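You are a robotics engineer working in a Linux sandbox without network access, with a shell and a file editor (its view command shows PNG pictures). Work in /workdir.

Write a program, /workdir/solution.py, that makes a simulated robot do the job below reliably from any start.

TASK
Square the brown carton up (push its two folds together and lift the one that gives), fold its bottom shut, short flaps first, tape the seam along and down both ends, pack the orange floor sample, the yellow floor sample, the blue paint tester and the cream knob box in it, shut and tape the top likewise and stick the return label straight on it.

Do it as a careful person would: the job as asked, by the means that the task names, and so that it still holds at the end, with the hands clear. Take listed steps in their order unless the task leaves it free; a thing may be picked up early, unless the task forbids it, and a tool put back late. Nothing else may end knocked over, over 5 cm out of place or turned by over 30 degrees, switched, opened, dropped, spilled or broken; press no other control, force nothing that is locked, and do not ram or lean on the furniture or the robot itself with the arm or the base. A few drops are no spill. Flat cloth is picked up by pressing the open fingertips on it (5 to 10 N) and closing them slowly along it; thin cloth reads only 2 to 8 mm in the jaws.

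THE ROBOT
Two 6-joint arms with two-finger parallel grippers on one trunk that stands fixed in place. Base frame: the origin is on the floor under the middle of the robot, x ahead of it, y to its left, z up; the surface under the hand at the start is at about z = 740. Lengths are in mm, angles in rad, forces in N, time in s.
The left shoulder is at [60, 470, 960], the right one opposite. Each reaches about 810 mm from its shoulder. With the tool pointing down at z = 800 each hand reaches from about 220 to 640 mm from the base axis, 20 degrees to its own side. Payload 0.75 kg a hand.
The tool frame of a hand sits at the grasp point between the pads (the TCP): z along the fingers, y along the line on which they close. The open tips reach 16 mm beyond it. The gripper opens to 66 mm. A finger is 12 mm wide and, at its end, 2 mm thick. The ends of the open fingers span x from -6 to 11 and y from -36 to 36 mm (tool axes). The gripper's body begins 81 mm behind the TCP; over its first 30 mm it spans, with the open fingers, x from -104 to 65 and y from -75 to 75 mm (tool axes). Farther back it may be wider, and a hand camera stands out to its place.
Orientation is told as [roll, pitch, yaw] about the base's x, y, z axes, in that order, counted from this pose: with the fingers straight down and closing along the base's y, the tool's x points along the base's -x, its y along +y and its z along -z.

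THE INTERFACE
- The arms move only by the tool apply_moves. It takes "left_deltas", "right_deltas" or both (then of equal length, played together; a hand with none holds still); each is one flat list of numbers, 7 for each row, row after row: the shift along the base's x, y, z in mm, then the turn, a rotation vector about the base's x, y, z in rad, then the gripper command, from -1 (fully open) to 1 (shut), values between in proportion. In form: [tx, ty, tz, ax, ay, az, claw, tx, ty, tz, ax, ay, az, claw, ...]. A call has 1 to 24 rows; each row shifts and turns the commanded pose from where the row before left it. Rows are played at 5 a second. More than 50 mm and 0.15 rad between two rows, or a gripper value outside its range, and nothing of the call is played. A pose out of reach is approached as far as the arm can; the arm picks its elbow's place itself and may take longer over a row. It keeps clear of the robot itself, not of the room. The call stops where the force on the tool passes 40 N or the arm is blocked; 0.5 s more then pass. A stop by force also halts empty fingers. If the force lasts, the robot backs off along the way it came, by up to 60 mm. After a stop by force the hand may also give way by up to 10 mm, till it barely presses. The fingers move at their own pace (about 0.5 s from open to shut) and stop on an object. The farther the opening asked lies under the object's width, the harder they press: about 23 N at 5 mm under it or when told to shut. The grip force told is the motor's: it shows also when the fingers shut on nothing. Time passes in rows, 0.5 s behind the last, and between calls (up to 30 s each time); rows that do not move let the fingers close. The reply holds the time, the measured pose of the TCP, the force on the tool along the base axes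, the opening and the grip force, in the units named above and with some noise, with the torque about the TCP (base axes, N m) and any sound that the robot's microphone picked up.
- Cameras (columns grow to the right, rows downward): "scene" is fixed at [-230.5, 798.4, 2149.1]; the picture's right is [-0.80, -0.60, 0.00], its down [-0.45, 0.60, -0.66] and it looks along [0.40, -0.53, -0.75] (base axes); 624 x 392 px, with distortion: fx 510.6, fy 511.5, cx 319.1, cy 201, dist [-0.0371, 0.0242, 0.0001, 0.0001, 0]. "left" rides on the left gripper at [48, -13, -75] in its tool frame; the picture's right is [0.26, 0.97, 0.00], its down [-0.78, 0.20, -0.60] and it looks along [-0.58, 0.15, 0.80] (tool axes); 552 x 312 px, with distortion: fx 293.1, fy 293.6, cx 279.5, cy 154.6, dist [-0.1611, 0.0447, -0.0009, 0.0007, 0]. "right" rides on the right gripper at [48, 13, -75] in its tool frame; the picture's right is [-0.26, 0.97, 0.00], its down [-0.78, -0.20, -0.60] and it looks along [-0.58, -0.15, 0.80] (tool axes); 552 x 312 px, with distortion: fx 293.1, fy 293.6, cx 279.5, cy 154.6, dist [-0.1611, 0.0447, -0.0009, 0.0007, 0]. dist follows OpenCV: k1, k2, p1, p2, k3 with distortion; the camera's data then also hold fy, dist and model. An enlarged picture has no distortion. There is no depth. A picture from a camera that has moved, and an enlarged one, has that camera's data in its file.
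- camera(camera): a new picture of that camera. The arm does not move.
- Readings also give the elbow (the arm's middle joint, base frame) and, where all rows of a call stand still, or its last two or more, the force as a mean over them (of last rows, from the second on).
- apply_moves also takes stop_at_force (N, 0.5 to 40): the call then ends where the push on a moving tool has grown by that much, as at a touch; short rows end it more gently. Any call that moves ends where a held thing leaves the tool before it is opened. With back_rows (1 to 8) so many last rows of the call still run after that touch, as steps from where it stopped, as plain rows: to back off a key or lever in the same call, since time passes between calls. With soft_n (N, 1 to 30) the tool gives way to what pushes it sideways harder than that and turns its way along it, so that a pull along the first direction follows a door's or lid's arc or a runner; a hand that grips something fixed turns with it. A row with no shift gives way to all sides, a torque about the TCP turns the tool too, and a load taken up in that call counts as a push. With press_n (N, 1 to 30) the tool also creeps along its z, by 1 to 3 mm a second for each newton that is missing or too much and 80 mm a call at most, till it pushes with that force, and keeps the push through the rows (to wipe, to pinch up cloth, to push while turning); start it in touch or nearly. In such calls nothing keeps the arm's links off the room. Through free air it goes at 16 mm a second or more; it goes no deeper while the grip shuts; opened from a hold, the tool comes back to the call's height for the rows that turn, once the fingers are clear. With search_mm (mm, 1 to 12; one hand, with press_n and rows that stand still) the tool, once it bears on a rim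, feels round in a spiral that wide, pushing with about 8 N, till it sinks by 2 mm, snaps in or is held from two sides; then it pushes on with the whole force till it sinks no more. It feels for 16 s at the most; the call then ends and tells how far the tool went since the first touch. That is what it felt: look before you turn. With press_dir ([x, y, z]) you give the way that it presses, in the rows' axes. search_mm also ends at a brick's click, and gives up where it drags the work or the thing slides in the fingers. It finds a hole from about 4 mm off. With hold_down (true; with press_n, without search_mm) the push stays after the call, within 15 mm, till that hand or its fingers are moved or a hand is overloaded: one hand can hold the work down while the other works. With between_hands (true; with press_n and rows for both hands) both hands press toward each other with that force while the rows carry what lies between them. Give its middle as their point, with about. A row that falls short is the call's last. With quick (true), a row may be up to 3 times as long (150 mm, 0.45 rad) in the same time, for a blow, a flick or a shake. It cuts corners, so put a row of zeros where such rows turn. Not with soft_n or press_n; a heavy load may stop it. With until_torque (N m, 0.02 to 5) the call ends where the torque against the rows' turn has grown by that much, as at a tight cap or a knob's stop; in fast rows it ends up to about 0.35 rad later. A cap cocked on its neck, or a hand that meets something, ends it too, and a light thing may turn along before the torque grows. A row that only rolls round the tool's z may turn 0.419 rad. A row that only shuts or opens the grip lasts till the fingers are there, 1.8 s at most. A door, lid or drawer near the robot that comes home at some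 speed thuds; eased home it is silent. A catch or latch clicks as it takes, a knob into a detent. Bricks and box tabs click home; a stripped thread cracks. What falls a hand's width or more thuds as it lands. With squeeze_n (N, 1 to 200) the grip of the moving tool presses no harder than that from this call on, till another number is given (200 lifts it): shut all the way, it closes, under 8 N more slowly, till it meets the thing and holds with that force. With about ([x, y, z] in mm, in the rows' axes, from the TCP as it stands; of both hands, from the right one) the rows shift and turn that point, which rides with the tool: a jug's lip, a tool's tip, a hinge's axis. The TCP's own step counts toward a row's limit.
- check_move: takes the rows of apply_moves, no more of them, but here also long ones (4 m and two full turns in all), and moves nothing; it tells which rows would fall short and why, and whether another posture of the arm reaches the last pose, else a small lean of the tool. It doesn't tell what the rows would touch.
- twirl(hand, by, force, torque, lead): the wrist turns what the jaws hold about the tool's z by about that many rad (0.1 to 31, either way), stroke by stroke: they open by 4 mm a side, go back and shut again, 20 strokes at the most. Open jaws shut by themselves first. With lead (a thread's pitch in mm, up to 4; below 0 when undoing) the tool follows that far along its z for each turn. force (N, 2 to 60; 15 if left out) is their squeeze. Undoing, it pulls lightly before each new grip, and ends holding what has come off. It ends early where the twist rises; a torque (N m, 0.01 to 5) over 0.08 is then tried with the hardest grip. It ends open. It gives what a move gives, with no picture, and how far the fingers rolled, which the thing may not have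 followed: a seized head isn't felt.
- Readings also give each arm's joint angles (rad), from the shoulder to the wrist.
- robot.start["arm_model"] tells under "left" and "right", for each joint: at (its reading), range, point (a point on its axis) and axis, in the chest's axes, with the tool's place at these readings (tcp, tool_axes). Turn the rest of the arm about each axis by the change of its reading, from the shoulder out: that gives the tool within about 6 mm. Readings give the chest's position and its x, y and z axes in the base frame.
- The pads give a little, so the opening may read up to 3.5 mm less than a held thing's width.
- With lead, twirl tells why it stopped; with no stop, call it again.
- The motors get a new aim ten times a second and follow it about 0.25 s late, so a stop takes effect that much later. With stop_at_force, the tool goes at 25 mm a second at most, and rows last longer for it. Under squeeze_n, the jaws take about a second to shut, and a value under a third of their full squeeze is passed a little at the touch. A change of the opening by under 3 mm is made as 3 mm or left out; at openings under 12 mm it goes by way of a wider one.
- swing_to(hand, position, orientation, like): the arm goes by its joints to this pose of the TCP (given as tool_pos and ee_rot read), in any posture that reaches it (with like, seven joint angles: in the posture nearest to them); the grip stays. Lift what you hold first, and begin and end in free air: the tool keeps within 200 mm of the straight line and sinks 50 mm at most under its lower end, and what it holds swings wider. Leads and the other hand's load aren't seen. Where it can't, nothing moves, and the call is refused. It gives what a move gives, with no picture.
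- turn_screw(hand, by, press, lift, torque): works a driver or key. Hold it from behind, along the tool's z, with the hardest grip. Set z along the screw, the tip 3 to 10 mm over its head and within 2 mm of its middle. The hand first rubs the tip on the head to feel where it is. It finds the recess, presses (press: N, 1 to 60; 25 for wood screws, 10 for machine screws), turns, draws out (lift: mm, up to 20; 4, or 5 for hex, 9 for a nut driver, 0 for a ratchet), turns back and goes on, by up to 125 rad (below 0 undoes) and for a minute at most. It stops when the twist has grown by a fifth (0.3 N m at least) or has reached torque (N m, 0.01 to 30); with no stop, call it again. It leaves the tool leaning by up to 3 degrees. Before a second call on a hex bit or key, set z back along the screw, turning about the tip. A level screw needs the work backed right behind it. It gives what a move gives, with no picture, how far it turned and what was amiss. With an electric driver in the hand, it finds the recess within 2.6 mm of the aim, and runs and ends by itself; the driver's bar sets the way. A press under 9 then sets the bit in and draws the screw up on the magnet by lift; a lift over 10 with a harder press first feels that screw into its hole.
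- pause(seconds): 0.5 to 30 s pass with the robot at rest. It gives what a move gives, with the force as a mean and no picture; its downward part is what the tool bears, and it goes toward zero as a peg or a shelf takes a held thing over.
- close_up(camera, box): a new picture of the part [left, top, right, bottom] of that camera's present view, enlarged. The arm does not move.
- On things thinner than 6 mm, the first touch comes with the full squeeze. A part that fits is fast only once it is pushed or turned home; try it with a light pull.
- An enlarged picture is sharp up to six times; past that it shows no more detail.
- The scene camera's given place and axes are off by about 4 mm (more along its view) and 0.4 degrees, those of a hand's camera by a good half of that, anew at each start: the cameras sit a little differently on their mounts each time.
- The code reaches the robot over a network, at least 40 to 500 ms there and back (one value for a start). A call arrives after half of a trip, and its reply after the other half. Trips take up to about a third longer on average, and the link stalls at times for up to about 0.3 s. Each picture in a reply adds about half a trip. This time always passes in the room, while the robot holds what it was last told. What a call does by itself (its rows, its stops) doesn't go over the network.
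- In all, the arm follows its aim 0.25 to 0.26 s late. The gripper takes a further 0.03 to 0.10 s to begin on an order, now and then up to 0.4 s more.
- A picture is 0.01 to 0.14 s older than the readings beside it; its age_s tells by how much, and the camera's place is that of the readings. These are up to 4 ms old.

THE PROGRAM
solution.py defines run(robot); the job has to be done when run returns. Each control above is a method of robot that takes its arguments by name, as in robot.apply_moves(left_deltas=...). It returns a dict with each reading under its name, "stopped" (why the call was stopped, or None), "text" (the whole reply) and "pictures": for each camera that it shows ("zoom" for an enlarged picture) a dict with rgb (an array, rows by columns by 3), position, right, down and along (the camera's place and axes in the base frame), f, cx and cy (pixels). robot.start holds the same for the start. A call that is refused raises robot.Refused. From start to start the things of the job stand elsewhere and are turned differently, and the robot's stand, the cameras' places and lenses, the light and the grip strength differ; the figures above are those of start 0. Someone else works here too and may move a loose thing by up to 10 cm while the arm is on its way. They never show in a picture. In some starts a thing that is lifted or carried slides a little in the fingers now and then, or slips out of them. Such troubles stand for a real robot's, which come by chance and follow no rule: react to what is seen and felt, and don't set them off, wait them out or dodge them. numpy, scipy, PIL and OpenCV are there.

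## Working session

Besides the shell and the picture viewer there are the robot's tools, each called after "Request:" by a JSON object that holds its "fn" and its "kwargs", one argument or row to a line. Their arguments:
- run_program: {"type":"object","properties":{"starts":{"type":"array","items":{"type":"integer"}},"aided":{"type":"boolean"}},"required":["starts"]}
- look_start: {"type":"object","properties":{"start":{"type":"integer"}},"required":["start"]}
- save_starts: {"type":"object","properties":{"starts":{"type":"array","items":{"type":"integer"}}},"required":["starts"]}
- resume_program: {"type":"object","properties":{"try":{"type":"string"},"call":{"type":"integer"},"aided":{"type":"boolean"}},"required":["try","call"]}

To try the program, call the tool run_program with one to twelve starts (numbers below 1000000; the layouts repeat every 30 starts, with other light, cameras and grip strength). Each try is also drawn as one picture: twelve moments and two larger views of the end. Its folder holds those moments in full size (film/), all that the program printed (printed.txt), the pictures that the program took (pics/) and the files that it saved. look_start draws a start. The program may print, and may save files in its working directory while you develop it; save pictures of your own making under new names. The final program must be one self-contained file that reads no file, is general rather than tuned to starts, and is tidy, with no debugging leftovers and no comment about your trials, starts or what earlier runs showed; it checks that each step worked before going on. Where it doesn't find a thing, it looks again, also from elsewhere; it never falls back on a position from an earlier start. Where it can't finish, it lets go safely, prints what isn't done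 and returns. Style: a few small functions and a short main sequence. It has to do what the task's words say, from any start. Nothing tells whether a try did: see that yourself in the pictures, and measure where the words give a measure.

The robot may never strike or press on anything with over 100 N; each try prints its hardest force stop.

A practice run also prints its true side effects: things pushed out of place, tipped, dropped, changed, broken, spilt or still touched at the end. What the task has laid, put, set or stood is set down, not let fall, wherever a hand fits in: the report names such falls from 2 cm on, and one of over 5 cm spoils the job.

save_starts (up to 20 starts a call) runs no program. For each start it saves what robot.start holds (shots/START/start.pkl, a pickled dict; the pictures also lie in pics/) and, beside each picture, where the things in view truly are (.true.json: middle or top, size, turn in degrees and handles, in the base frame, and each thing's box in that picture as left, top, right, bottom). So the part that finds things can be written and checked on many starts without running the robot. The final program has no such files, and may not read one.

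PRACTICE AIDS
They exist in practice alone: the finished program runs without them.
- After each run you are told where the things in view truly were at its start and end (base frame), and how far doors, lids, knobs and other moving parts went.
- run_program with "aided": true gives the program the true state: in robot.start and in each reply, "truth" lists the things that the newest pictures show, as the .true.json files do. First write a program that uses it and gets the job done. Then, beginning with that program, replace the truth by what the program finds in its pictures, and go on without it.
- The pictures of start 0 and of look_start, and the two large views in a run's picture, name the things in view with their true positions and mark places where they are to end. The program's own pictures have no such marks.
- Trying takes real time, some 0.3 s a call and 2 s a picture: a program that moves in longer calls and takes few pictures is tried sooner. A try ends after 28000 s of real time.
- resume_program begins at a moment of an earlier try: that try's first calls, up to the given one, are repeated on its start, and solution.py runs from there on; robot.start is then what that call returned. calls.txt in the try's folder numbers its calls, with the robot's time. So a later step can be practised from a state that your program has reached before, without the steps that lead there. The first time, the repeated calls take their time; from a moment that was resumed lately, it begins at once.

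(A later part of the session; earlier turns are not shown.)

```bash
cd /workdir; ls; ls src tmp | head -120; wc -l src/*
```

```text
__pycache__
build.py
core.py
dev.py
fake.py
fake2.py
geo.py
harness.py
lib.py
pics
prog.py
runs
shots
sight.py
solution.py
src
start0
steps.py
tmp
src:
1_poses.py
2_solids.py
3_sight.py
4_arms.py
5_survey.py
6_carton.py
7_goods.py
8_tape.py
9_main.py

tmp:
075_start20.pkl
075_start9.pkl
a.png
b.png
c1.py
c2.py
cal.py
cal2.py
cmdlog
col.py
devlog
e0.py
e1.py
ed.py
f.py
fitk.py
fitplat.py
g.py
go.sh
k.py
klog.txt
l.sh
lay.py
lay2.py
m0.png
m12.png
m18.png
m24.png
m6.png
mont.py
o1
o1.txt
o2
o2.txt
off.py
plan.py
plans.py
rect.py
rv.py
sheet.py
sv.py
t.py
t1.py
t10.py
t11.py
t12.py
t13.py
t14.py
t15.py
t16.py
t17.py
t18.py
t19.py
t2.py
t20.py
t21.py
t22.py
t23.py
t24.py
t3.py
t4.py
t5.py
t6.py
t7.py
t8.py
t9.py
v.sh
  134 src/1_poses.py
  152 src/2_solids.py
  218 src/3_sight.py
  223 src/4_arms.py
  176 src/5_survey.py
  261 src/6_carton.py
  172 src/7_goods.py
  181 src/8_tape.py
  149 src/9_main.py
 1666 total
```

```bash
cd /workdir; cat src/1_poses.py src/4_arms.py
```

```text
"""Erects a flat carton, tapes its bottom, packs four things in it, tapes its top and labels it.

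Lengths are in mm, angles in degrees, forces in N; a pose is a 4 x 4 matrix.
"""
import re
from contextlib import suppress
from copy import copy
from itertools import islice, product

import cv2
import numpy as np
from scipy.spatial.transform import Rotation

LEFT, RIGHT = HANDS = "left", "right"
SIDE = {LEFT: 1, RIGHT: -1}
TABLE = 740.0
OPEN = 66.0


class Trouble(Exception):
    """Something did not work."""


# ---------------------------------------------------------------- poses

def shift(x=0.0, y=0.0, z=0.0):
    pose = np.eye(4)
    pose[:3, 3] = x, y, z
    return pose


def turn(axis, degrees):
    i, j = {"x": (1, 2), "y": (2, 0), "z": (0, 1)}[axis]
    c, s = np.cos(np.radians(degrees)), np.sin(np.radians(degrees))
    pose = np.eye(4)
    pose[i, i], pose[i, j], pose[j, i], pose[j, j] = c, -s, s, c
    return pose


def sincos(degrees):
    return np.sin(np.radians(degrees)), np.cos(np.radians(degrees))


def pose_of(position, rotation):
    pose = shift(*position)
    pose[:3, :3] = rotation
    return pose


def on_table(x, y, yaw):
    return shift(x, y, TABLE) @ turn("z", yaw)


def yaw_of(pose):
    return np.degrees(np.arctan2(pose[1, 0], pose[0, 0]))


def inverse(pose):
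    return pose_of(-pose[:3, :3].T @ pose[:3, 3], pose[:3, :3].T)


def apply(pose, points):
    return np.asarray(points, float) @ pose[:3, :3].T + pose[:3, 3]


def step_between(a, b):
    """Shift and rotation vector (rad), in the base's axes, that lead from pose a to pose b."""
    return np.r_[b[:3, 3] - a[:3, 3], Rotation.from_matrix(b[:3, :3] @ a[:3, :3].T).as_rotvec()]


def stepped(pose, step):
    return pose_of(pose[:3, 3] + step[:3], Rotation.from_rotvec(step[3:]).as_matrix() @ pose[:3, :3])


def nudge(values):
    """The pose of a small shift (mm) and turn (degrees)."""
    return pose_of(values[:3], Rotation.from_rotvec(values[3:], degrees=True).as_matrix())


def lean(azimuth, tilt, roll=0.0):
    """Fingers tilted from straight down toward an azimuth; with no roll they are side by side."""
    return turn("z", azimuth) @ turn("y", 180 - tilt) @ turn("z", roll)


def tip_at(point, attitude, side=0.0):
    """Tool pose that puts the fingertips' middle, or the spot `side` mm along their line, on a point."""
    return shift(*point) @ attitude @ shift(-2, -side, -16)


# ---------------------------------------------------------------- kinematics

UPPER_ARM, FOREARM, WRIST, CRANK = 305.85, 300.0, 199.8, 11.22
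JOINT_LOW = np.array([-168, -98, 8, -168, -99, -167])
JOINT_HIGH = np.array([168, 64, 172, 168, 120, 167])
FRICTION_LAG = np.array([0.17, 0.55, 0.4, 0.2, 0.22, 0.2])
STIFFNESS = np.array([78, 250, 240, 30, 85, 20]) * 1000


def shoulder(hand):
    return np.array([60, 470 * SIDE[hand], 960.0])


def links(hand, q):
    """Poses of the upper arm, the forearm and the tool at these joint angles."""
    upper = shift(*shoulder(hand)) @ turn("z", q[0]) @ turn("y", q[1] + CRANK)
    fore = upper @ shift(z=UPPER_ARM) @ turn("y", q[2] - CRANK) @ turn("z", q[3])
    return upper, fore, fore @ shift(z=FOREARM) @ turn("y", q[4]) @ turn("z", q[5]) @ shift(z=WRIST)


def posture(hand, pose, near=None):
    """Joint angles for a tool pose, with the wrist bent forward or as in a posture nearby."""
    w = apply(pose, [0, 0, -WRIST]) - shoulder(hand)
    d = min(np.linalg.norm(w), UPPER_ARM + FOREARM - 1e-6)
    bend = 180 - np.degrees(np.arccos((UPPER_ARM**2 + FOREARM**2 - d * d) / (2 * UPPER_ARM * FOREARM)))
    rise = np.arccos((UPPER_ARM**2 + d * d - FOREARM**2) / (2 * UPPER_ARM * d))
    q0, q1 = np.degrees([np.arctan2(w[1], w[0]), np.arctan2(np.hypot(w[0], w[1]), w[2]) - rise])
    m = (turn("z", q0) @ turn("y", q1 + bend)).T @ pose
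    wrist = np.arctan2(m[1, 2], m[0, 2]), np.arccos(np.clip(m[2, 2], -1, 1)), np.arctan2(m[2, 1], -m[2, 0])
    q = np.array([q0, q1 - CRANK, bend + CRANK, *np.degrees(wrist)])
    flipped = np.r_[q[:3], q[3] % 360 - 180, -q[4], q[5] % 360 - 180]
    return q if near is None or np.abs(q - near).sum() <= np.abs(flipped - near).sum() else flipped


def deflection(hand, q, force, point):
    """Degrees by which the joints' aims must lead for a point of the tool to exert a force."""
    if not np.any(force):
        return np.zeros(6)
    spots = np.array([apply(links(hand, q + np.degrees(1e-4) * way)[2], point) for way in np.eye(7, 6)])
    return np.degrees((spots[:6] - spots[6]) @ force / 1e-4 / STIFFNESS)


def joint_room(q):
    """Degrees to the nearest joint limit; a nearly straight elbow or wrist counts as one."""
    return min((q - JOINT_LOW).min(), (JOINT_HIGH - q).min(), q[2] - CRANK - 12, q[4] - 4)


# ---------------------------------------------------------------- the arms

TIP = np.array([2, 0, 16.0])


class Arm:
    """One soft arm: what it reads, how far its joints read amiss, where it is meant to be, what it holds."""

    def __init__(self, hand, start):
        self.hand, self.side, self.reading = hand, SIDE[hand], start
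        self.offset = np.zeros(6)
        self.mount = inverse(self.told()) @ View(start["pictures"][hand]).pose
        self.opening, self.contact = OPEN, TIP
        self.load, self.grasp = None, np.eye(4)
        self.outline = Outline(self.solids(self.joints()), 20)
        self.resume()

    def told(self):
        rotation = Rotation.from_euler("xyz", self.reading[self.hand + "_ee_rot"]).as_matrix()
        return pose_of(self.reading[self.hand + "_tool_pos"], rotation) @ turn("y", 180)

    def joints(self):
        q = np.degrees(self.reading[self.hand + "_joint angles"])[[0, 1, 3, 4, 5, 6]]
        return q * [-self.side, 1, 1, -self.side, 1, -self.side] + self.offset

    def correction(self, q, offset):
        """What turns a pose as read at these joint readings into the true one."""
        return links(self.hand, q + offset)[2] @ inverse(links(self.hand, q)[2])

    def pose(self):
        return self.correction(self.joints() - self.offset, self.offset) @ self.told()

    def set_offset(self, offset):
        q = posture(self.hand, self.goal)
        self.goal, self.offset = links(self.hand, q - self.offset + offset)[2], offset

    def width(self):
        return self.reading[self.hand + "_gripper_width"]

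    def held(self):
        """The solids of its load, in the tool's frame."""
        return inverse(self.grasp) @ self.load.boxes if self.load else np.zeros((0, 4, 4))

    def solids(self, q, opening=None):
        return arm_solids(self.hand, q, hand_solids(self.hand, self.opening if opening is None else opening))

    def resume(self):
        """Takes the present pose for the goal, as the robot does after a stop."""
        self.goal, self.command = self.pose(), self.told()
        self.lead, self.force = np.zeros(6), np.zeros(3)

    def rows(self, poses, forces):
        """Rows for a path, each joint led by its friction lag and by its give under the loads."""
        q, rows = posture(self.hand, self.goal, self.joints()), []
        for pose, force in zip(poses, forces):
            before, q = q, posture(self.hand, pose, q)
            self.lead = np.clip(self.lead + 4 * (q - before), -FRICTION_LAG, FRICTION_LAG)
            give = deflection(self.hand, q, force, self.contact)
            if self.load:
                give += deflection(self.hand, q, [0, 0, self.load.weight], self.held()[:, :3, 3].mean(0))
            command = links(self.hand, np.clip(q - self.offset + self.lead + give, JOINT_LOW, JOINT_HIGH))[2]
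            rows += [*step_between(self.command, command), 1 - 2 * self.opening / OPEN]
            self.command, self.goal, self.force = command, pose, force
        return [float(value) for value in rows]

    def clearance(self, postures, obstacles, opening=None):
        """At each posture, the least gap between the obstacles and the arm with what it holds."""
        gripper = hand_solids(self.hand, opening or max(self.opening, self.width()))
        load = samples(self.held(), 20) if self.load and not opening else np.zeros((0, 3))
        result = []
        for q in postures:
            points = np.r_[self.outline.on(arm_solids(self.hand, q, gripper))[0], apply(links(self.hand, q)[2], load)]
            rough = gaps(points[::8], obstacles).min(1)
            result.append(gaps(points, obstacles[rough < rough.min() + 60]).min())
        return np.array(result)


def rest_pose(arm):
    return tip_at([300, 400 * arm.side, 1060], lean(0, 20))


class Cell:
    """The robot and what is known of the things before it."""

    def __init__(self, robot):
        self.robot, self.reply = robot, robot.start
        self.arms = self.left, self.right = [Arm(hand, robot.start) for hand in HANDS]
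        self.carton, self.things, self.unexplored = Carton(), [], [BENCH]
        self.label, self.gun, *self.goods = make_things()
        self.wall = min(-610, corners(self.right.solids(self.right.joints()))[:, 1].min() - 40)
        self.scene, self.errors = View(robot.start["pictures"]["scene"]), np.zeros((5, 6))

    def solids(self, but=()):
        """Of the things that lie on the bench."""
        but = [*but, self.left.load, self.right.load]
        return np.array([solid for thing in self.things if thing not in but for solid in thing.solids()]).reshape(-1, 4, 4)

    def fixtures(self, but=()):
        return np.array([FURNITURE[1], block([-200, self.wall - 100, 500], [950, self.wall, 1800]),
                         *self.unexplored, *self.solids(but)])

    def obstacles(self, arm, but=()):
        other = self.right if arm is self.left else self.left
        return np.array([FURNITURE[0], *self.fixtures(but), *other.solids(other.joints()), *other.pose() @ other.held()])

    def take(self, reply):
        self.reply = self.left.reading = self.right.reading = reply

    def move(self, paths, step=30.0, free=True, wait=0, push=None, **options):
        """Takes each arm through its poses. `free` says that they end touching nothing firm; `push` gives for
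        an arm the force that it exerts at each pose, or at all of them. Tells whether a sought touch came."""
        forces = {arm: np.broadcast_to((push or {}).get(arm, arm.force), (len(paths[arm]), 3)) for arm in paths}
        poses, pushes = {arm: [arm.goal] for arm in paths}, {arm: [arm.force] for arm in paths}
        for i, targets in enumerate(zip(*paths.values())):
            steps = {arm: step_between(poses[arm][-1], target) for arm, target in zip(paths, targets)}
            count = 1 + int(max(max(np.linalg.norm(s[:3]) / step, np.linalg.norm(s[3:]) / 0.11,
                                    np.linalg.norm(forces[arm][i] - pushes[arm][-1]) / 2.5) for arm, s in steps.items()))
            for arm in paths:
                poses[arm] += [stepped(poses[arm][-1], steps[arm] * (k + 1) / count) for k in range(count)]
                pushes[arm] += list(np.linspace(pushes[arm][-1], forces[arm][i], count + 1)[1:])
        for arm in paths:
            poses[arm], pushes[arm] = (rows[arm][1:] + rows[arm][-1:] * wait for rows in (poses, pushes))
        for k in range(0, len(poses[arm]), 24):
            deltas = {arm.hand + "_deltas": arm.rows(poses[arm][k:k + 24], pushes[arm][k:k + 24]) for arm in paths}
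            self.take(self.robot.apply_moves(**deltas, **options))
            short = max(map(float, re.findall(r"short by ([\d.]+) mm", self.reply["text"])), default=0)
            if self.reply["stopped"] or short > 20:
                for arm in paths:
                    arm.resume()
                if self.reply["stopped"] and "stop_at_force" in options:
                    return True
                raise Trouble(f"a move was stopped ({self.reply['stopped'] or 'out of reach'})")
        for arm in paths if free else ():
            arm.command = stepped(arm.command, step_between(arm.goal, arm.pose()))
        return False

    def go(self, arm, *poses, push=None, **options):
        return self.move({arm: list(poses)}, push=None if push is None else {arm: push}, **options)

    def settle(self, poses, step=30.0):
        """Takes arms to poses in free air and corrects until the readings agree."""
        for _ in range(3):
            self.move({arm: [pose] for arm, pose in poses.items()}, step=step)
            if max(np.linalg.norm((arm.pose() - pose)[:3, 3]) for arm, pose in poses.items()) < 1.5:
                break

    def grip(self, openings, **options):
        for arm, opening in openings.items():
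            arm.opening = opening
        self.move({arm: [arm.goal] for arm in openings}, wait=3, free=False, **options)

    def room(self, arm, poses, but=(), opening=None):
        """The least of the gaps (mm) and of the joints' rooms (half degrees) at these poses."""
        postures = [posture(arm.hand, pose) for pose in poses]
        joints = 2 * min(map(joint_room, postures))
        return joints if joints < 0 else min(joints, arm.clearance(postures, self.fixtures(but), opening).min())

    def routes(self, arm, pose, but=()):
        """Ways by the joints to a pose, the most direct first, each with the mm by which it comes too near anything."""
        obstacles, ends = self.obstacles(arm, but), (arm.goal, pose)
        rooms = arm.clearance([posture(arm.hand, end) for end in ends], obstacles)
        for via in ([], [rest_pose(arm)]):
            for lifts in (0, 0), (0, 80), (80, 0), (80, 80), (0, 180), (180, 0), (180, 180), (280, 280):
                first, last = (shift(z=0.7 * lift) @ end @ shift(z=-0.3 * lift) for lift, end in zip(lifts, ends))
                stops = ([posture(arm.hand, stop, arm.joints()) for stop in (arm.goal, first)]
                         + [posture(arm.hand, stop) for stop in (*via, last, pose)])
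                way = [q for a, b in zip(stops, stops[1:])
                       for q in np.linspace(a, b, int(np.ceil(np.abs(b - a) / [3, 3, 4, 6, 5, 6]).max()) + 1)[1:]]
                path = np.array([*(links(arm.hand, q)[2] for q in way), pose])
                need = np.min([np.minimum(room - 3 + 0.15 * np.linalg.norm((path - end)[:, :3, 3], axis=1), 25)
                               for room, end in zip(rooms, ends)], 0)
                if all(np.abs(q - np.clip(q, JOINT_LOW, JOINT_HIGH)).max() < 8 and q[2] > CRANK + 1 for q in stops):
                    yield path, np.max(need[:-1] - arm.clearance(way, obstacles), initial=0)

    def travel(self, arm, pose, but=(), step=36.0):
        best, lack = None, 12
        for path, short in self.routes(arm, pose, but):
            if short < lack:
                best, lack = path, short
            if lack == 0:
                break
        if best is None:
            raise Trouble(f"the {arm.hand} hand has no free way")
        self.go(arm, *best, step=step)

    def view(self, picture, arm=None):
        """A picture of the scene camera, or of the one on an arm, with its true pose."""
        blockers = np.concatenate([one.solids(one.joints(), one.width())[:12 if one is arm else None] for one in self.arms])
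        view = View(picture)
        view.arm, view.joints = arm, arm and arm.joints() - arm.offset
        view.pose = self.camera_pose(view, self.errors)
        view.blockers = inverse(view.pose) @ blockers
        return view

    def camera_pose(self, view, errors):
        """`errors` holds in five rows each arm's joint offsets, each hand camera's error and the scene camera's."""
        if view.arm is None:
            return self.scene.pose @ nudge(errors[4]) @ inverse(self.scene.pose) @ view.told
        k = self.arms.index(view.arm)
        return view.arm.correction(view.joints, errors[k]) @ view.told @ nudge(errors[2 + k])

    def hand_view(self, arm):
        return self.view(self.robot.camera(camera=arm.hand)["pictures"][arm.hand], arm)

    def scene_view(self, points):
        """An enlarged picture of the part of the scene that holds these points."""
        pixels = np.clip(self.scene.project(points), 0, self.scene.size - 1)
        box = [*np.maximum(pixels.min(0) - 12, 0), *np.minimum(pixels.max(0) + 12, self.scene.size)]
        return self.view(self.robot.close_up(camera="scene", box=[int(edge) for edge in box])["pictures"]["zoom"])

    def viewpoints(self, arm, target, distance, steepness=0.55, side=(0, 0, 1)):
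        """Free poses, the easiest first, from which the hand's camera sees a point past the fingers, from one side."""
        sight = arm.mount[:3, :3] @ [0, -0.15, 0.99]
        attitudes = [lean(*angles) for angles in grid(range(-180, 180, 30), (0, 25, 50, 75), range(-135, 181, 45))]
        poses = [shift(*target) @ attitude @ shift(*-arm.mount[:3, 3] - distance * sight)
                 for attitude in attitudes if attitude[:3, :3] @ sight @ side < -steepness]
        easy, obstacles = posture(arm.hand, rest_pose(arm)), self.obstacles(arm)
        options = [(posture(arm.hand, pose), pose) for pose in poses if 200 < pose[0, 3] < 620]
        for q, pose in sorted(options, key=lambda option: np.abs((option[0] - easy) * [2, 1, 1, 1, 1, 0.5]).sum()):
            if joint_room(q) > 10 and arm.clearance([q], obstacles) > 45:
                yield pose
```

```bash
cd /workdir; cat src/8_tape.py src/9_main.py
```

```text
# ---------------------------------------------------------------- the tape gun and the label

HANDLE, ROLLER = np.array([-98, -27, 35.0]), np.array([103, -59.5, 29])
PEEL = shift(-5, 0, 27), shift(-11, 0, 52), shift(-21, 0, 82), shift(-41, 0, 132)
GUN_SKEWS = 0, 6, -6, 10, -10, 14, -14, 17, -17


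class HeldGun(Thing):
    """The tape gun in the jaws; its joint is the angle by which it droops about the pads."""

    def __init__(self, arm):
        super().__init__("tape gun", arm.load.boxes[1:], values=(0, 0, 0, 33))
        self.base = arm.pose() @ inverse(lean(0, 0, 180)) @ shift(z=-11)

    def frame(self, droop):
        return turn("y", droop) @ shift(z=11) @ shift(*-HANDLE)

    def shape(self, joints):
        return self.frame(*joints) @ self.boxes


def gun_pose(rim, y, z, swing_by):
    """The gun's pose when it hangs with its roller at this place in the plane of the seam."""
    return rim @ shift(0, y, z) @ turn("x", -swing_by) @ turn("z", 180) @ turn("y", 90) @ shift(*-ROLLER)


def measure_gun(cell):
    """Sees how far the gun droops in the right hand."""
    arm, others = cell.right, cell.solids()
    held = HeldGun(arm)
    views = [cell.scene_view(corners(held.solids())), cell.hand_view(cell.left), cell.hand_view(arm)]
    poses, outline = [view.pose for view in views], Outline(held.solids(), 5)
    swing(views, held, outline, {3: (12, 63)}, others)
    held.values, fit = refine(views, outline, lambda values: (poses, held.solids(values)), held.values, held.values,
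                              [1, 0, 0, 5], (8, 5, 3, 2), others)
    arm.grasp = inverse(held.pose() @ held.frame(held.values[3])) @ arm.pose()
    return fit


def take_gun(cell):
    """Takes the gun by its handle and lifts it till it hangs free."""
    arm, grasp = cell.right, shift(*HANDLE) @ lean(0, 0, 180)
    pick_up(cell, arm, cell.gun, [grasp], GUN_SKEWS, 200)
    arm.grasp = grasp @ turn("y", 33)
    cell.go(arm, shift(z=55) @ arm.goal, step=12)
    cell.go(arm, shift(z=230) @ arm.goal, step=25)


def put_gun_back(cell):
    """Stands the gun on its nose where it lay, and lowers its handle."""
    arm, gun = cell.right, cell.gun
    arm.contact = TIP
    grasp = shift(*arm.grasp[:3, 3]) @ lean(0, 0, 180)
    _, askew = choose(cell, arm, gun, [grasp], skews=GUN_SKEWS)
    pose, length = gun.pose() @ askew, ROLLER[0] + 12 - grasp[0, 3]

    def raised(angle):
        sin, cos = sincos(angle)
        return shift(*pose[:3, 0] * length * (1 - cos) + [0, 0, length * sin]) @ pose

    droop = np.degrees(np.arctan2(arm.grasp[0, 2], -arm.grasp[2, 2]))
    cell.travel(arm, shift(z=110) @ raised(droop), step=20)
    cell.go(arm, shift(z=25) @ raised(droop), step=20)
    cell.go(arm, *map(raised, np.linspace(droop, 0, 5)), step=10, free=False)
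    place = pose @ inverse(grasp)
    release(cell, arm, [*place[:2, 3], yaw_of(place)], 34)
    cell.go(arm, shift(z=110) @ pose)


def roll(cell, *stations, wait=0):
    """Takes the roller through stations (y, z, swing, push along y and z); tells whether tape was heard to run."""
    arm, rim = cell.right, rim_frame(cell.carton)
    arm.contact = apply(inverse(arm.grasp), ROLLER)
    cell.go(arm, *[gun_pose(rim, *station[:3]) @ arm.grasp for station in stations], step=6, free=False,
            push=[rim[:3, :3] @ [0, *station[3:]] for station in stations], wait=wait)
    return bool(re.search(r"\brip\b", cell.reply["text"]))


def start_tape(cell):
    """Presses the tape's end on the carton's right end and rolls up that wall."""
    arm, rim = cell.right, rim_frame(cell.carton)
    for press in (7, 8, 9):
        cell.travel(arm, gun_pose(rim, -220, 40, 0) @ arm.grasp, step=20)
        measure_gun(cell)
        cell.settle({arm: gun_pose(rim, -143, -32, -52) @ arm.grasp}, step=20)
        heard = roll(cell, (-125, -32, -52, 0, 0), (-125, -32, -52, press, 0), wait=3)
        if roll(cell, (-125, -10, -52, press, 0)) or heard:
            roll(cell, (-125, 14, -52, press, 0), wait=2)
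            return
        roll(cell, (-160, -10, -45, 0, 0))
    raise Trouble("the tape does not take")


def run_tape(cell):
    """Rolls the gun along the seam and down the left end, where drawing it away cuts the tape."""
    (left, right), rim = cell.arms, rim_frame(cell.carton)
    roll(cell, (-125, 18, -48, 2, 1), (-121, 28, -35, 0, 2), (-104, 28, -10, 0, 1), (-100, 18.5, -5, 0, -8), wait=2)
    roll(cell, (15, 18.5, 0, 1, -8))
    cell.go(left, shift(z=25) @ left.goal, push=[0, 0, 0], step=8)
    left.opening, hold = 0, rim @ tip_at([55, 65, 6.5], lean(-150, 42))
    cell.go(left, rim @ tip_at([75, 115, 50], lean(-150, 42)))
    roll(cell, (85, 18.5, 10, 1, -8))
    cell.go(left, shift(z=25) @ hold)
    cell.go(left, hold, push=[0, 0, -16], step=5, free=False)
    roll(cell, (106, 18.5, 20, 1, -7))
    roll(cell, (108, 18.5, 25, 0, 0), (130, 18, 40, 0, 0), (134, 7, 50, 0, 1))
    for press in (7, 9):
        heard = roll(cell, (125, 7, 50, -press, 1), wait=3)
        if roll(cell, (125, -10, 53, -press, 0)) or heard:
            break
    roll(cell, (125, -36, 55, -press, -1))
    roll(cell, (150, -36, 45, 0, 0))
    roll(cell, (190, 20, 30, 0, 0), (200, 60, 15, 0, 0))
    cell.go(left, shift(z=25) @ hold, push=[0, 0, 0], step=8)
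    cell.go(left, shift(-20, 120, 65) @ hold)
    cell.travel(left, rest_pose(left))
    cell.go(right, *[gun_pose(rim, y, 130, 0) @ right.grasp for y in (150, -220)])


def tape_shows(cell):
    """For each length of the strip, from the right end to the left, whether it is more orange than the card beside it."""
    rim, solids = rim_frame(cell.carton), cell.carton.solids()
    track = [(-114, -27), (-114, -6), *[(y, 7.5) for y in np.linspace(-101, 101, 12)], (114, -6), (114, -27)]
    points = apply(rim, grid((-15, -9, 9, 15, -42, -34, 34, 42), [0], [0]) + np.insert(track, 0, 0, axis=1)[:, None])
    shows = np.zeros(len(track), bool)
    for attempt, arm in product(range(2), cell.arms):
        if not shows.all():
            view = look(cell, arm, apply(rim, [0, 80 * arm.side, 0]), 270, attempt, rim[:3, :3] @ [0, 0.7 * arm.side, 0.7])
            tones = np.log(view.at(cv2.blur(view.rgb, (3, 3)), view.project(points)) + 6.0) @ [1, 0, -1]
            clear = view.shows(points.reshape(-1, 3), solids).reshape(-1, 8).all(1)
            shows |= clear & (np.median(tones[:, :4], 1) - np.median(tones[:, 4:], 1) > 0.25)
    return shows


def stick_label(cell):
    """Peels the label off its feeder by its free end and lays it on the near flap, far end first."""
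    (left, right), rim = cell.arms, rim_frame(cell.carton)

    def room(grasp):
        way = [cell.label.pose() @ pose for pose in (grasp @ shift(z=-40), grasp, *PEEL @ grasp)]
        return min(cell.room(right, way, [cell.label], 22), 18)

    grasps = [tip_at([-46, 0, 73], lean(azimuth, tilt, 90)) for azimuth in (0, -8, 8, -16, 16) for tilt in (68, 60, 52)]
    grasp, pinch = hover(cell, right, cell.label, sorted(grasps, key=room, reverse=True))
    cell.settle({right: shift(z=8) @ pinch @ shift(z=-40)})
    cell.settle({right: pinch}, step=6)
    cell.grip({right: 0})
    cell.go(right, *[cell.label.pose() @ peel @ grasp for peel in PEEL], step=8)

    def over(y, z):
        return rim @ tip_at([-36, y, 6.5 + z], lean(90 + np.degrees(np.arctan2(grasp[1, 2], grasp[0, 2])), 66, 90))

    cell.travel(right, over(-30, 130), step=15)
    cell.settle({right: over(-28, 75)})
    cell.go(right, over(-30, 55), over(-35, 40), over(-40, 25), over(-43, 12), over(-44, 3), step=4, free=False)
    left.opening, hold = 0, rim @ tip_at([-36, 20, 6.5], lean(-90, 30))
    cell.travel(left, shift(z=60) @ hold)
    cell.go(left, shift(z=8) @ hold)
    cell.go(left, hold, push=[0, 0, -8], step=4, free=False)
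    cell.grip({right: 14})
    cell.go(right, over(-52, 8), over(-70, 10), step=3)
    cell.go(right, over(-130, 60))
    cell.go(left, shift(z=15) @ hold, push=[0, 0, 0])
    left.opening = 48
    for y in (45, 15, -15, -45):
        spot = rim @ tip_at([-36, y, 6.5], lean(-90, 30))
        cell.go(left, shift(z=15) @ spot)
        cell.go(left, spot, push=[0, 0, -8], step=5, free=False)
        cell.go(left, shift(z=15) @ spot, push=[0, 0, 0])
    cell.go(left, shift(z=70) @ spot)


def label_shows(cell):
    """Whether the label is seen to lie straight on the carton's top."""
    label = Thing("label", [upright(0, 0, 114, 76, 0, 0.6)], colour="white", turning=45, values=(-36, 0, 90))
    label.base = rim_frame(cell.carton) @ shift(z=6.5)
    views = [look(cell, arm, label.pose()[:3, 3], 260, side=(0, 0, 1)) for arm in cell.arms]
    fit = likeness(views, label, 40, 30, cell.solids())
    return fit > 0.7 and abs(label.values[2] - 90) < 10


# ---------------------------------------------------------------- the job

FLAPS = NEAR, RIGHT_FLAP, FAR, LEFT_FLAP
FIRST_STAND, PACKING_STAND, TAPING_STAND, LYING = (395, -50, 0), (385, 40, 0), (388, -82, 40), (467, -40, 0)


def let_go(cell):
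    """Sets down what the hands hold, opens them and takes them out of the way."""
    for arm in cell.arms:
        if arm.load and arm.width() < breadth(arm.load) - 8:
            arm.load = None
        with suppress(Trouble):
            if arm.load is cell.gun:
                put_gun_back(cell)
            elif arm.load:
                set_down(cell, arm, arm.load.values)
        with suppress(Trouble):
            pinching = arm.opening == 0 and arm.width() > 1
            cell.go(arm, arm.pose(), push=[0, 0, 0], step=8, free=False)
            cell.grip({arm: min(arm.width() + 20, OPEN)}, squeeze_n=200)
            if arm.clearance([arm.joints()], cell.obstacles(arm)) < 40:
                cell.go(arm, shift(z=10 if pinching else 50) @ arm.goal @ shift(z=-50 * pinching), step=12)
        arm.contact = TIP
    for arm in cell.arms:
        with suppress(Trouble):
            cell.travel(arm, rest_pose(arm))


def until(cell, done, step, *variants):
    """Tries a step in one variant after the other until a check says that it is done."""
    problem = "it did not take"
    for variant in variants:
        try:
            step(cell, *variant)
        except Trouble as trouble:
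            problem = trouble
            let_go(cell)
        if done():
            return
    raise Trouble(f"{step.__name__.replace('_', ' ')}: {problem}")


def seen(cell, joints=None):
    """The carton's values as fresh pictures show them."""
    if not watch_carton(cell, cell.arms, joints or {}):
        raise Trouble("the carton is not as expected")
    return cell.carton.values


def clear_bench(cell):
    for _ in range(16):
        waiting = [thing for thing in cell.goods if not is_ready(cell, thing)]
        if not waiting:
            return
        try:
            bring_on(cell, min(waiting, key=lambda thing: (difficulty(cell, thing), -thing.values[1])))
        except Trouble:
            let_go(cell)
    raise Trouble("the goods could not be laid ready")


def flat_place(cell):
    """Where the flat carton is best opened: in reach of both hands and clear of the rest."""
    def room(place):
        return min(apart(np.array([on_table(*place) @ upright(0, 0, 262, 380, 0, 120)]), cell.solids([cell.carton])), 6)

    return max([(462, -20, 0), (456, -20, -1), (460, -8, 0), (458, 4, 0), (455, -10, -4)], key=room)


def square_up(cell):
    place = flat_place(cell)
    seen(cell)
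    until(cell, lambda: (abs(seen(cell)[:3] - place) < [10, 12, 4]).all(), slide, *[[place]] * 4)
    until(cell, lambda: seen(cell, {FAR: (-70, 0)})[FAR] < -22, raise_flap, [2.5], [0.5], [4.5], [2.5], [-1])
    until(cell, lambda: 82 < seen(cell, {WALL: (60, 110), FAR: (-70, 10)})[WALL] < 102, lift_wall, [])


def stand(cell, place):
    until(cell, lambda: seen(cell, {WALL: (80, 100), **{k: (-45 * (k == FAR) - 15, 20) for k in FLAPS}}) is not None, stand_up, [place])


def shut_short_flaps(cell):
    short = [RIGHT_FLAP, LEFT_FLAP]
    until(cell, lambda: seen(cell, {k: (40, 115) for k in short})[short].min() > 83, fold_short_flaps, [], [], [])


def shut_and_tape(cell):
    if cell.carton.values[NEAR] < 90:
        fold_long_flaps(cell, TAPING_STAND)
    else:
        cell.travel(cell.left, holding_pose(rim_frame(cell.carton), 90, 30))
        press_shut(cell)
    watch_carton(cell, [cell.right], {}, 15, 6)
    take_gun(cell)
    start_tape(cell)
    run_tape(cell)
    put_gun_back(cell)


def is_taped(cell):
    shows = tape_shows(cell) if watch_carton(cell, cell.arms, {}) else np.zeros(1, bool)
    if shows.sum() < 5:
        seen(cell, {NEAR: (-60, 80), FAR: (-60, 80)})
    return shows.all()


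def seal(cell):
    until(cell, lambda: is_taped(cell), shut_and_tape, [], [], [])


def turn_over(cell):
    lay_down(cell, LYING)
    seen(cell)
    stand(cell, PACKING_STAND)


def pack(cell):
    cell.travel(cell.right, rest_pose(cell.right))
    for thing in cell.goods:
        until(cell, lambda: thing not in cell.things, stow, *[[thing]] * 3)
    seen(cell)


def label(cell):
    slide(cell, (400, 10, 15))
    seen(cell)
    cell.travel(cell.left, rest_pose(cell.left))
    until(cell, lambda: label_shows(cell), stick_label, [])


STEPS = [("find the things", lambda cell: survey(cell)), ("lay the goods ready", clear_bench), ("square the carton", square_up),
         ("stand it up", lambda cell: stand(cell, FIRST_STAND)), ("fold the short bottom flaps", shut_short_flaps),
         ("shut and tape the bottom", seal),
         ("turn it over", turn_over), ("pack it", pack), ("fold the short top flaps", shut_short_flaps),
         ("shut and tape the top", seal),
         ("label it", label), ("clear the hands", rest)]


def run(robot):
    cell = Cell(robot)
    for number, (_, step) in enumerate(STEPS):
        try:
            step(cell)
        except (Trouble, robot.Refused) as trouble:
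            print(f"Stopped, since {trouble}. Not done:", ", ".join(name for name, _ in STEPS[number:]))
            let_go(cell)
            return
```

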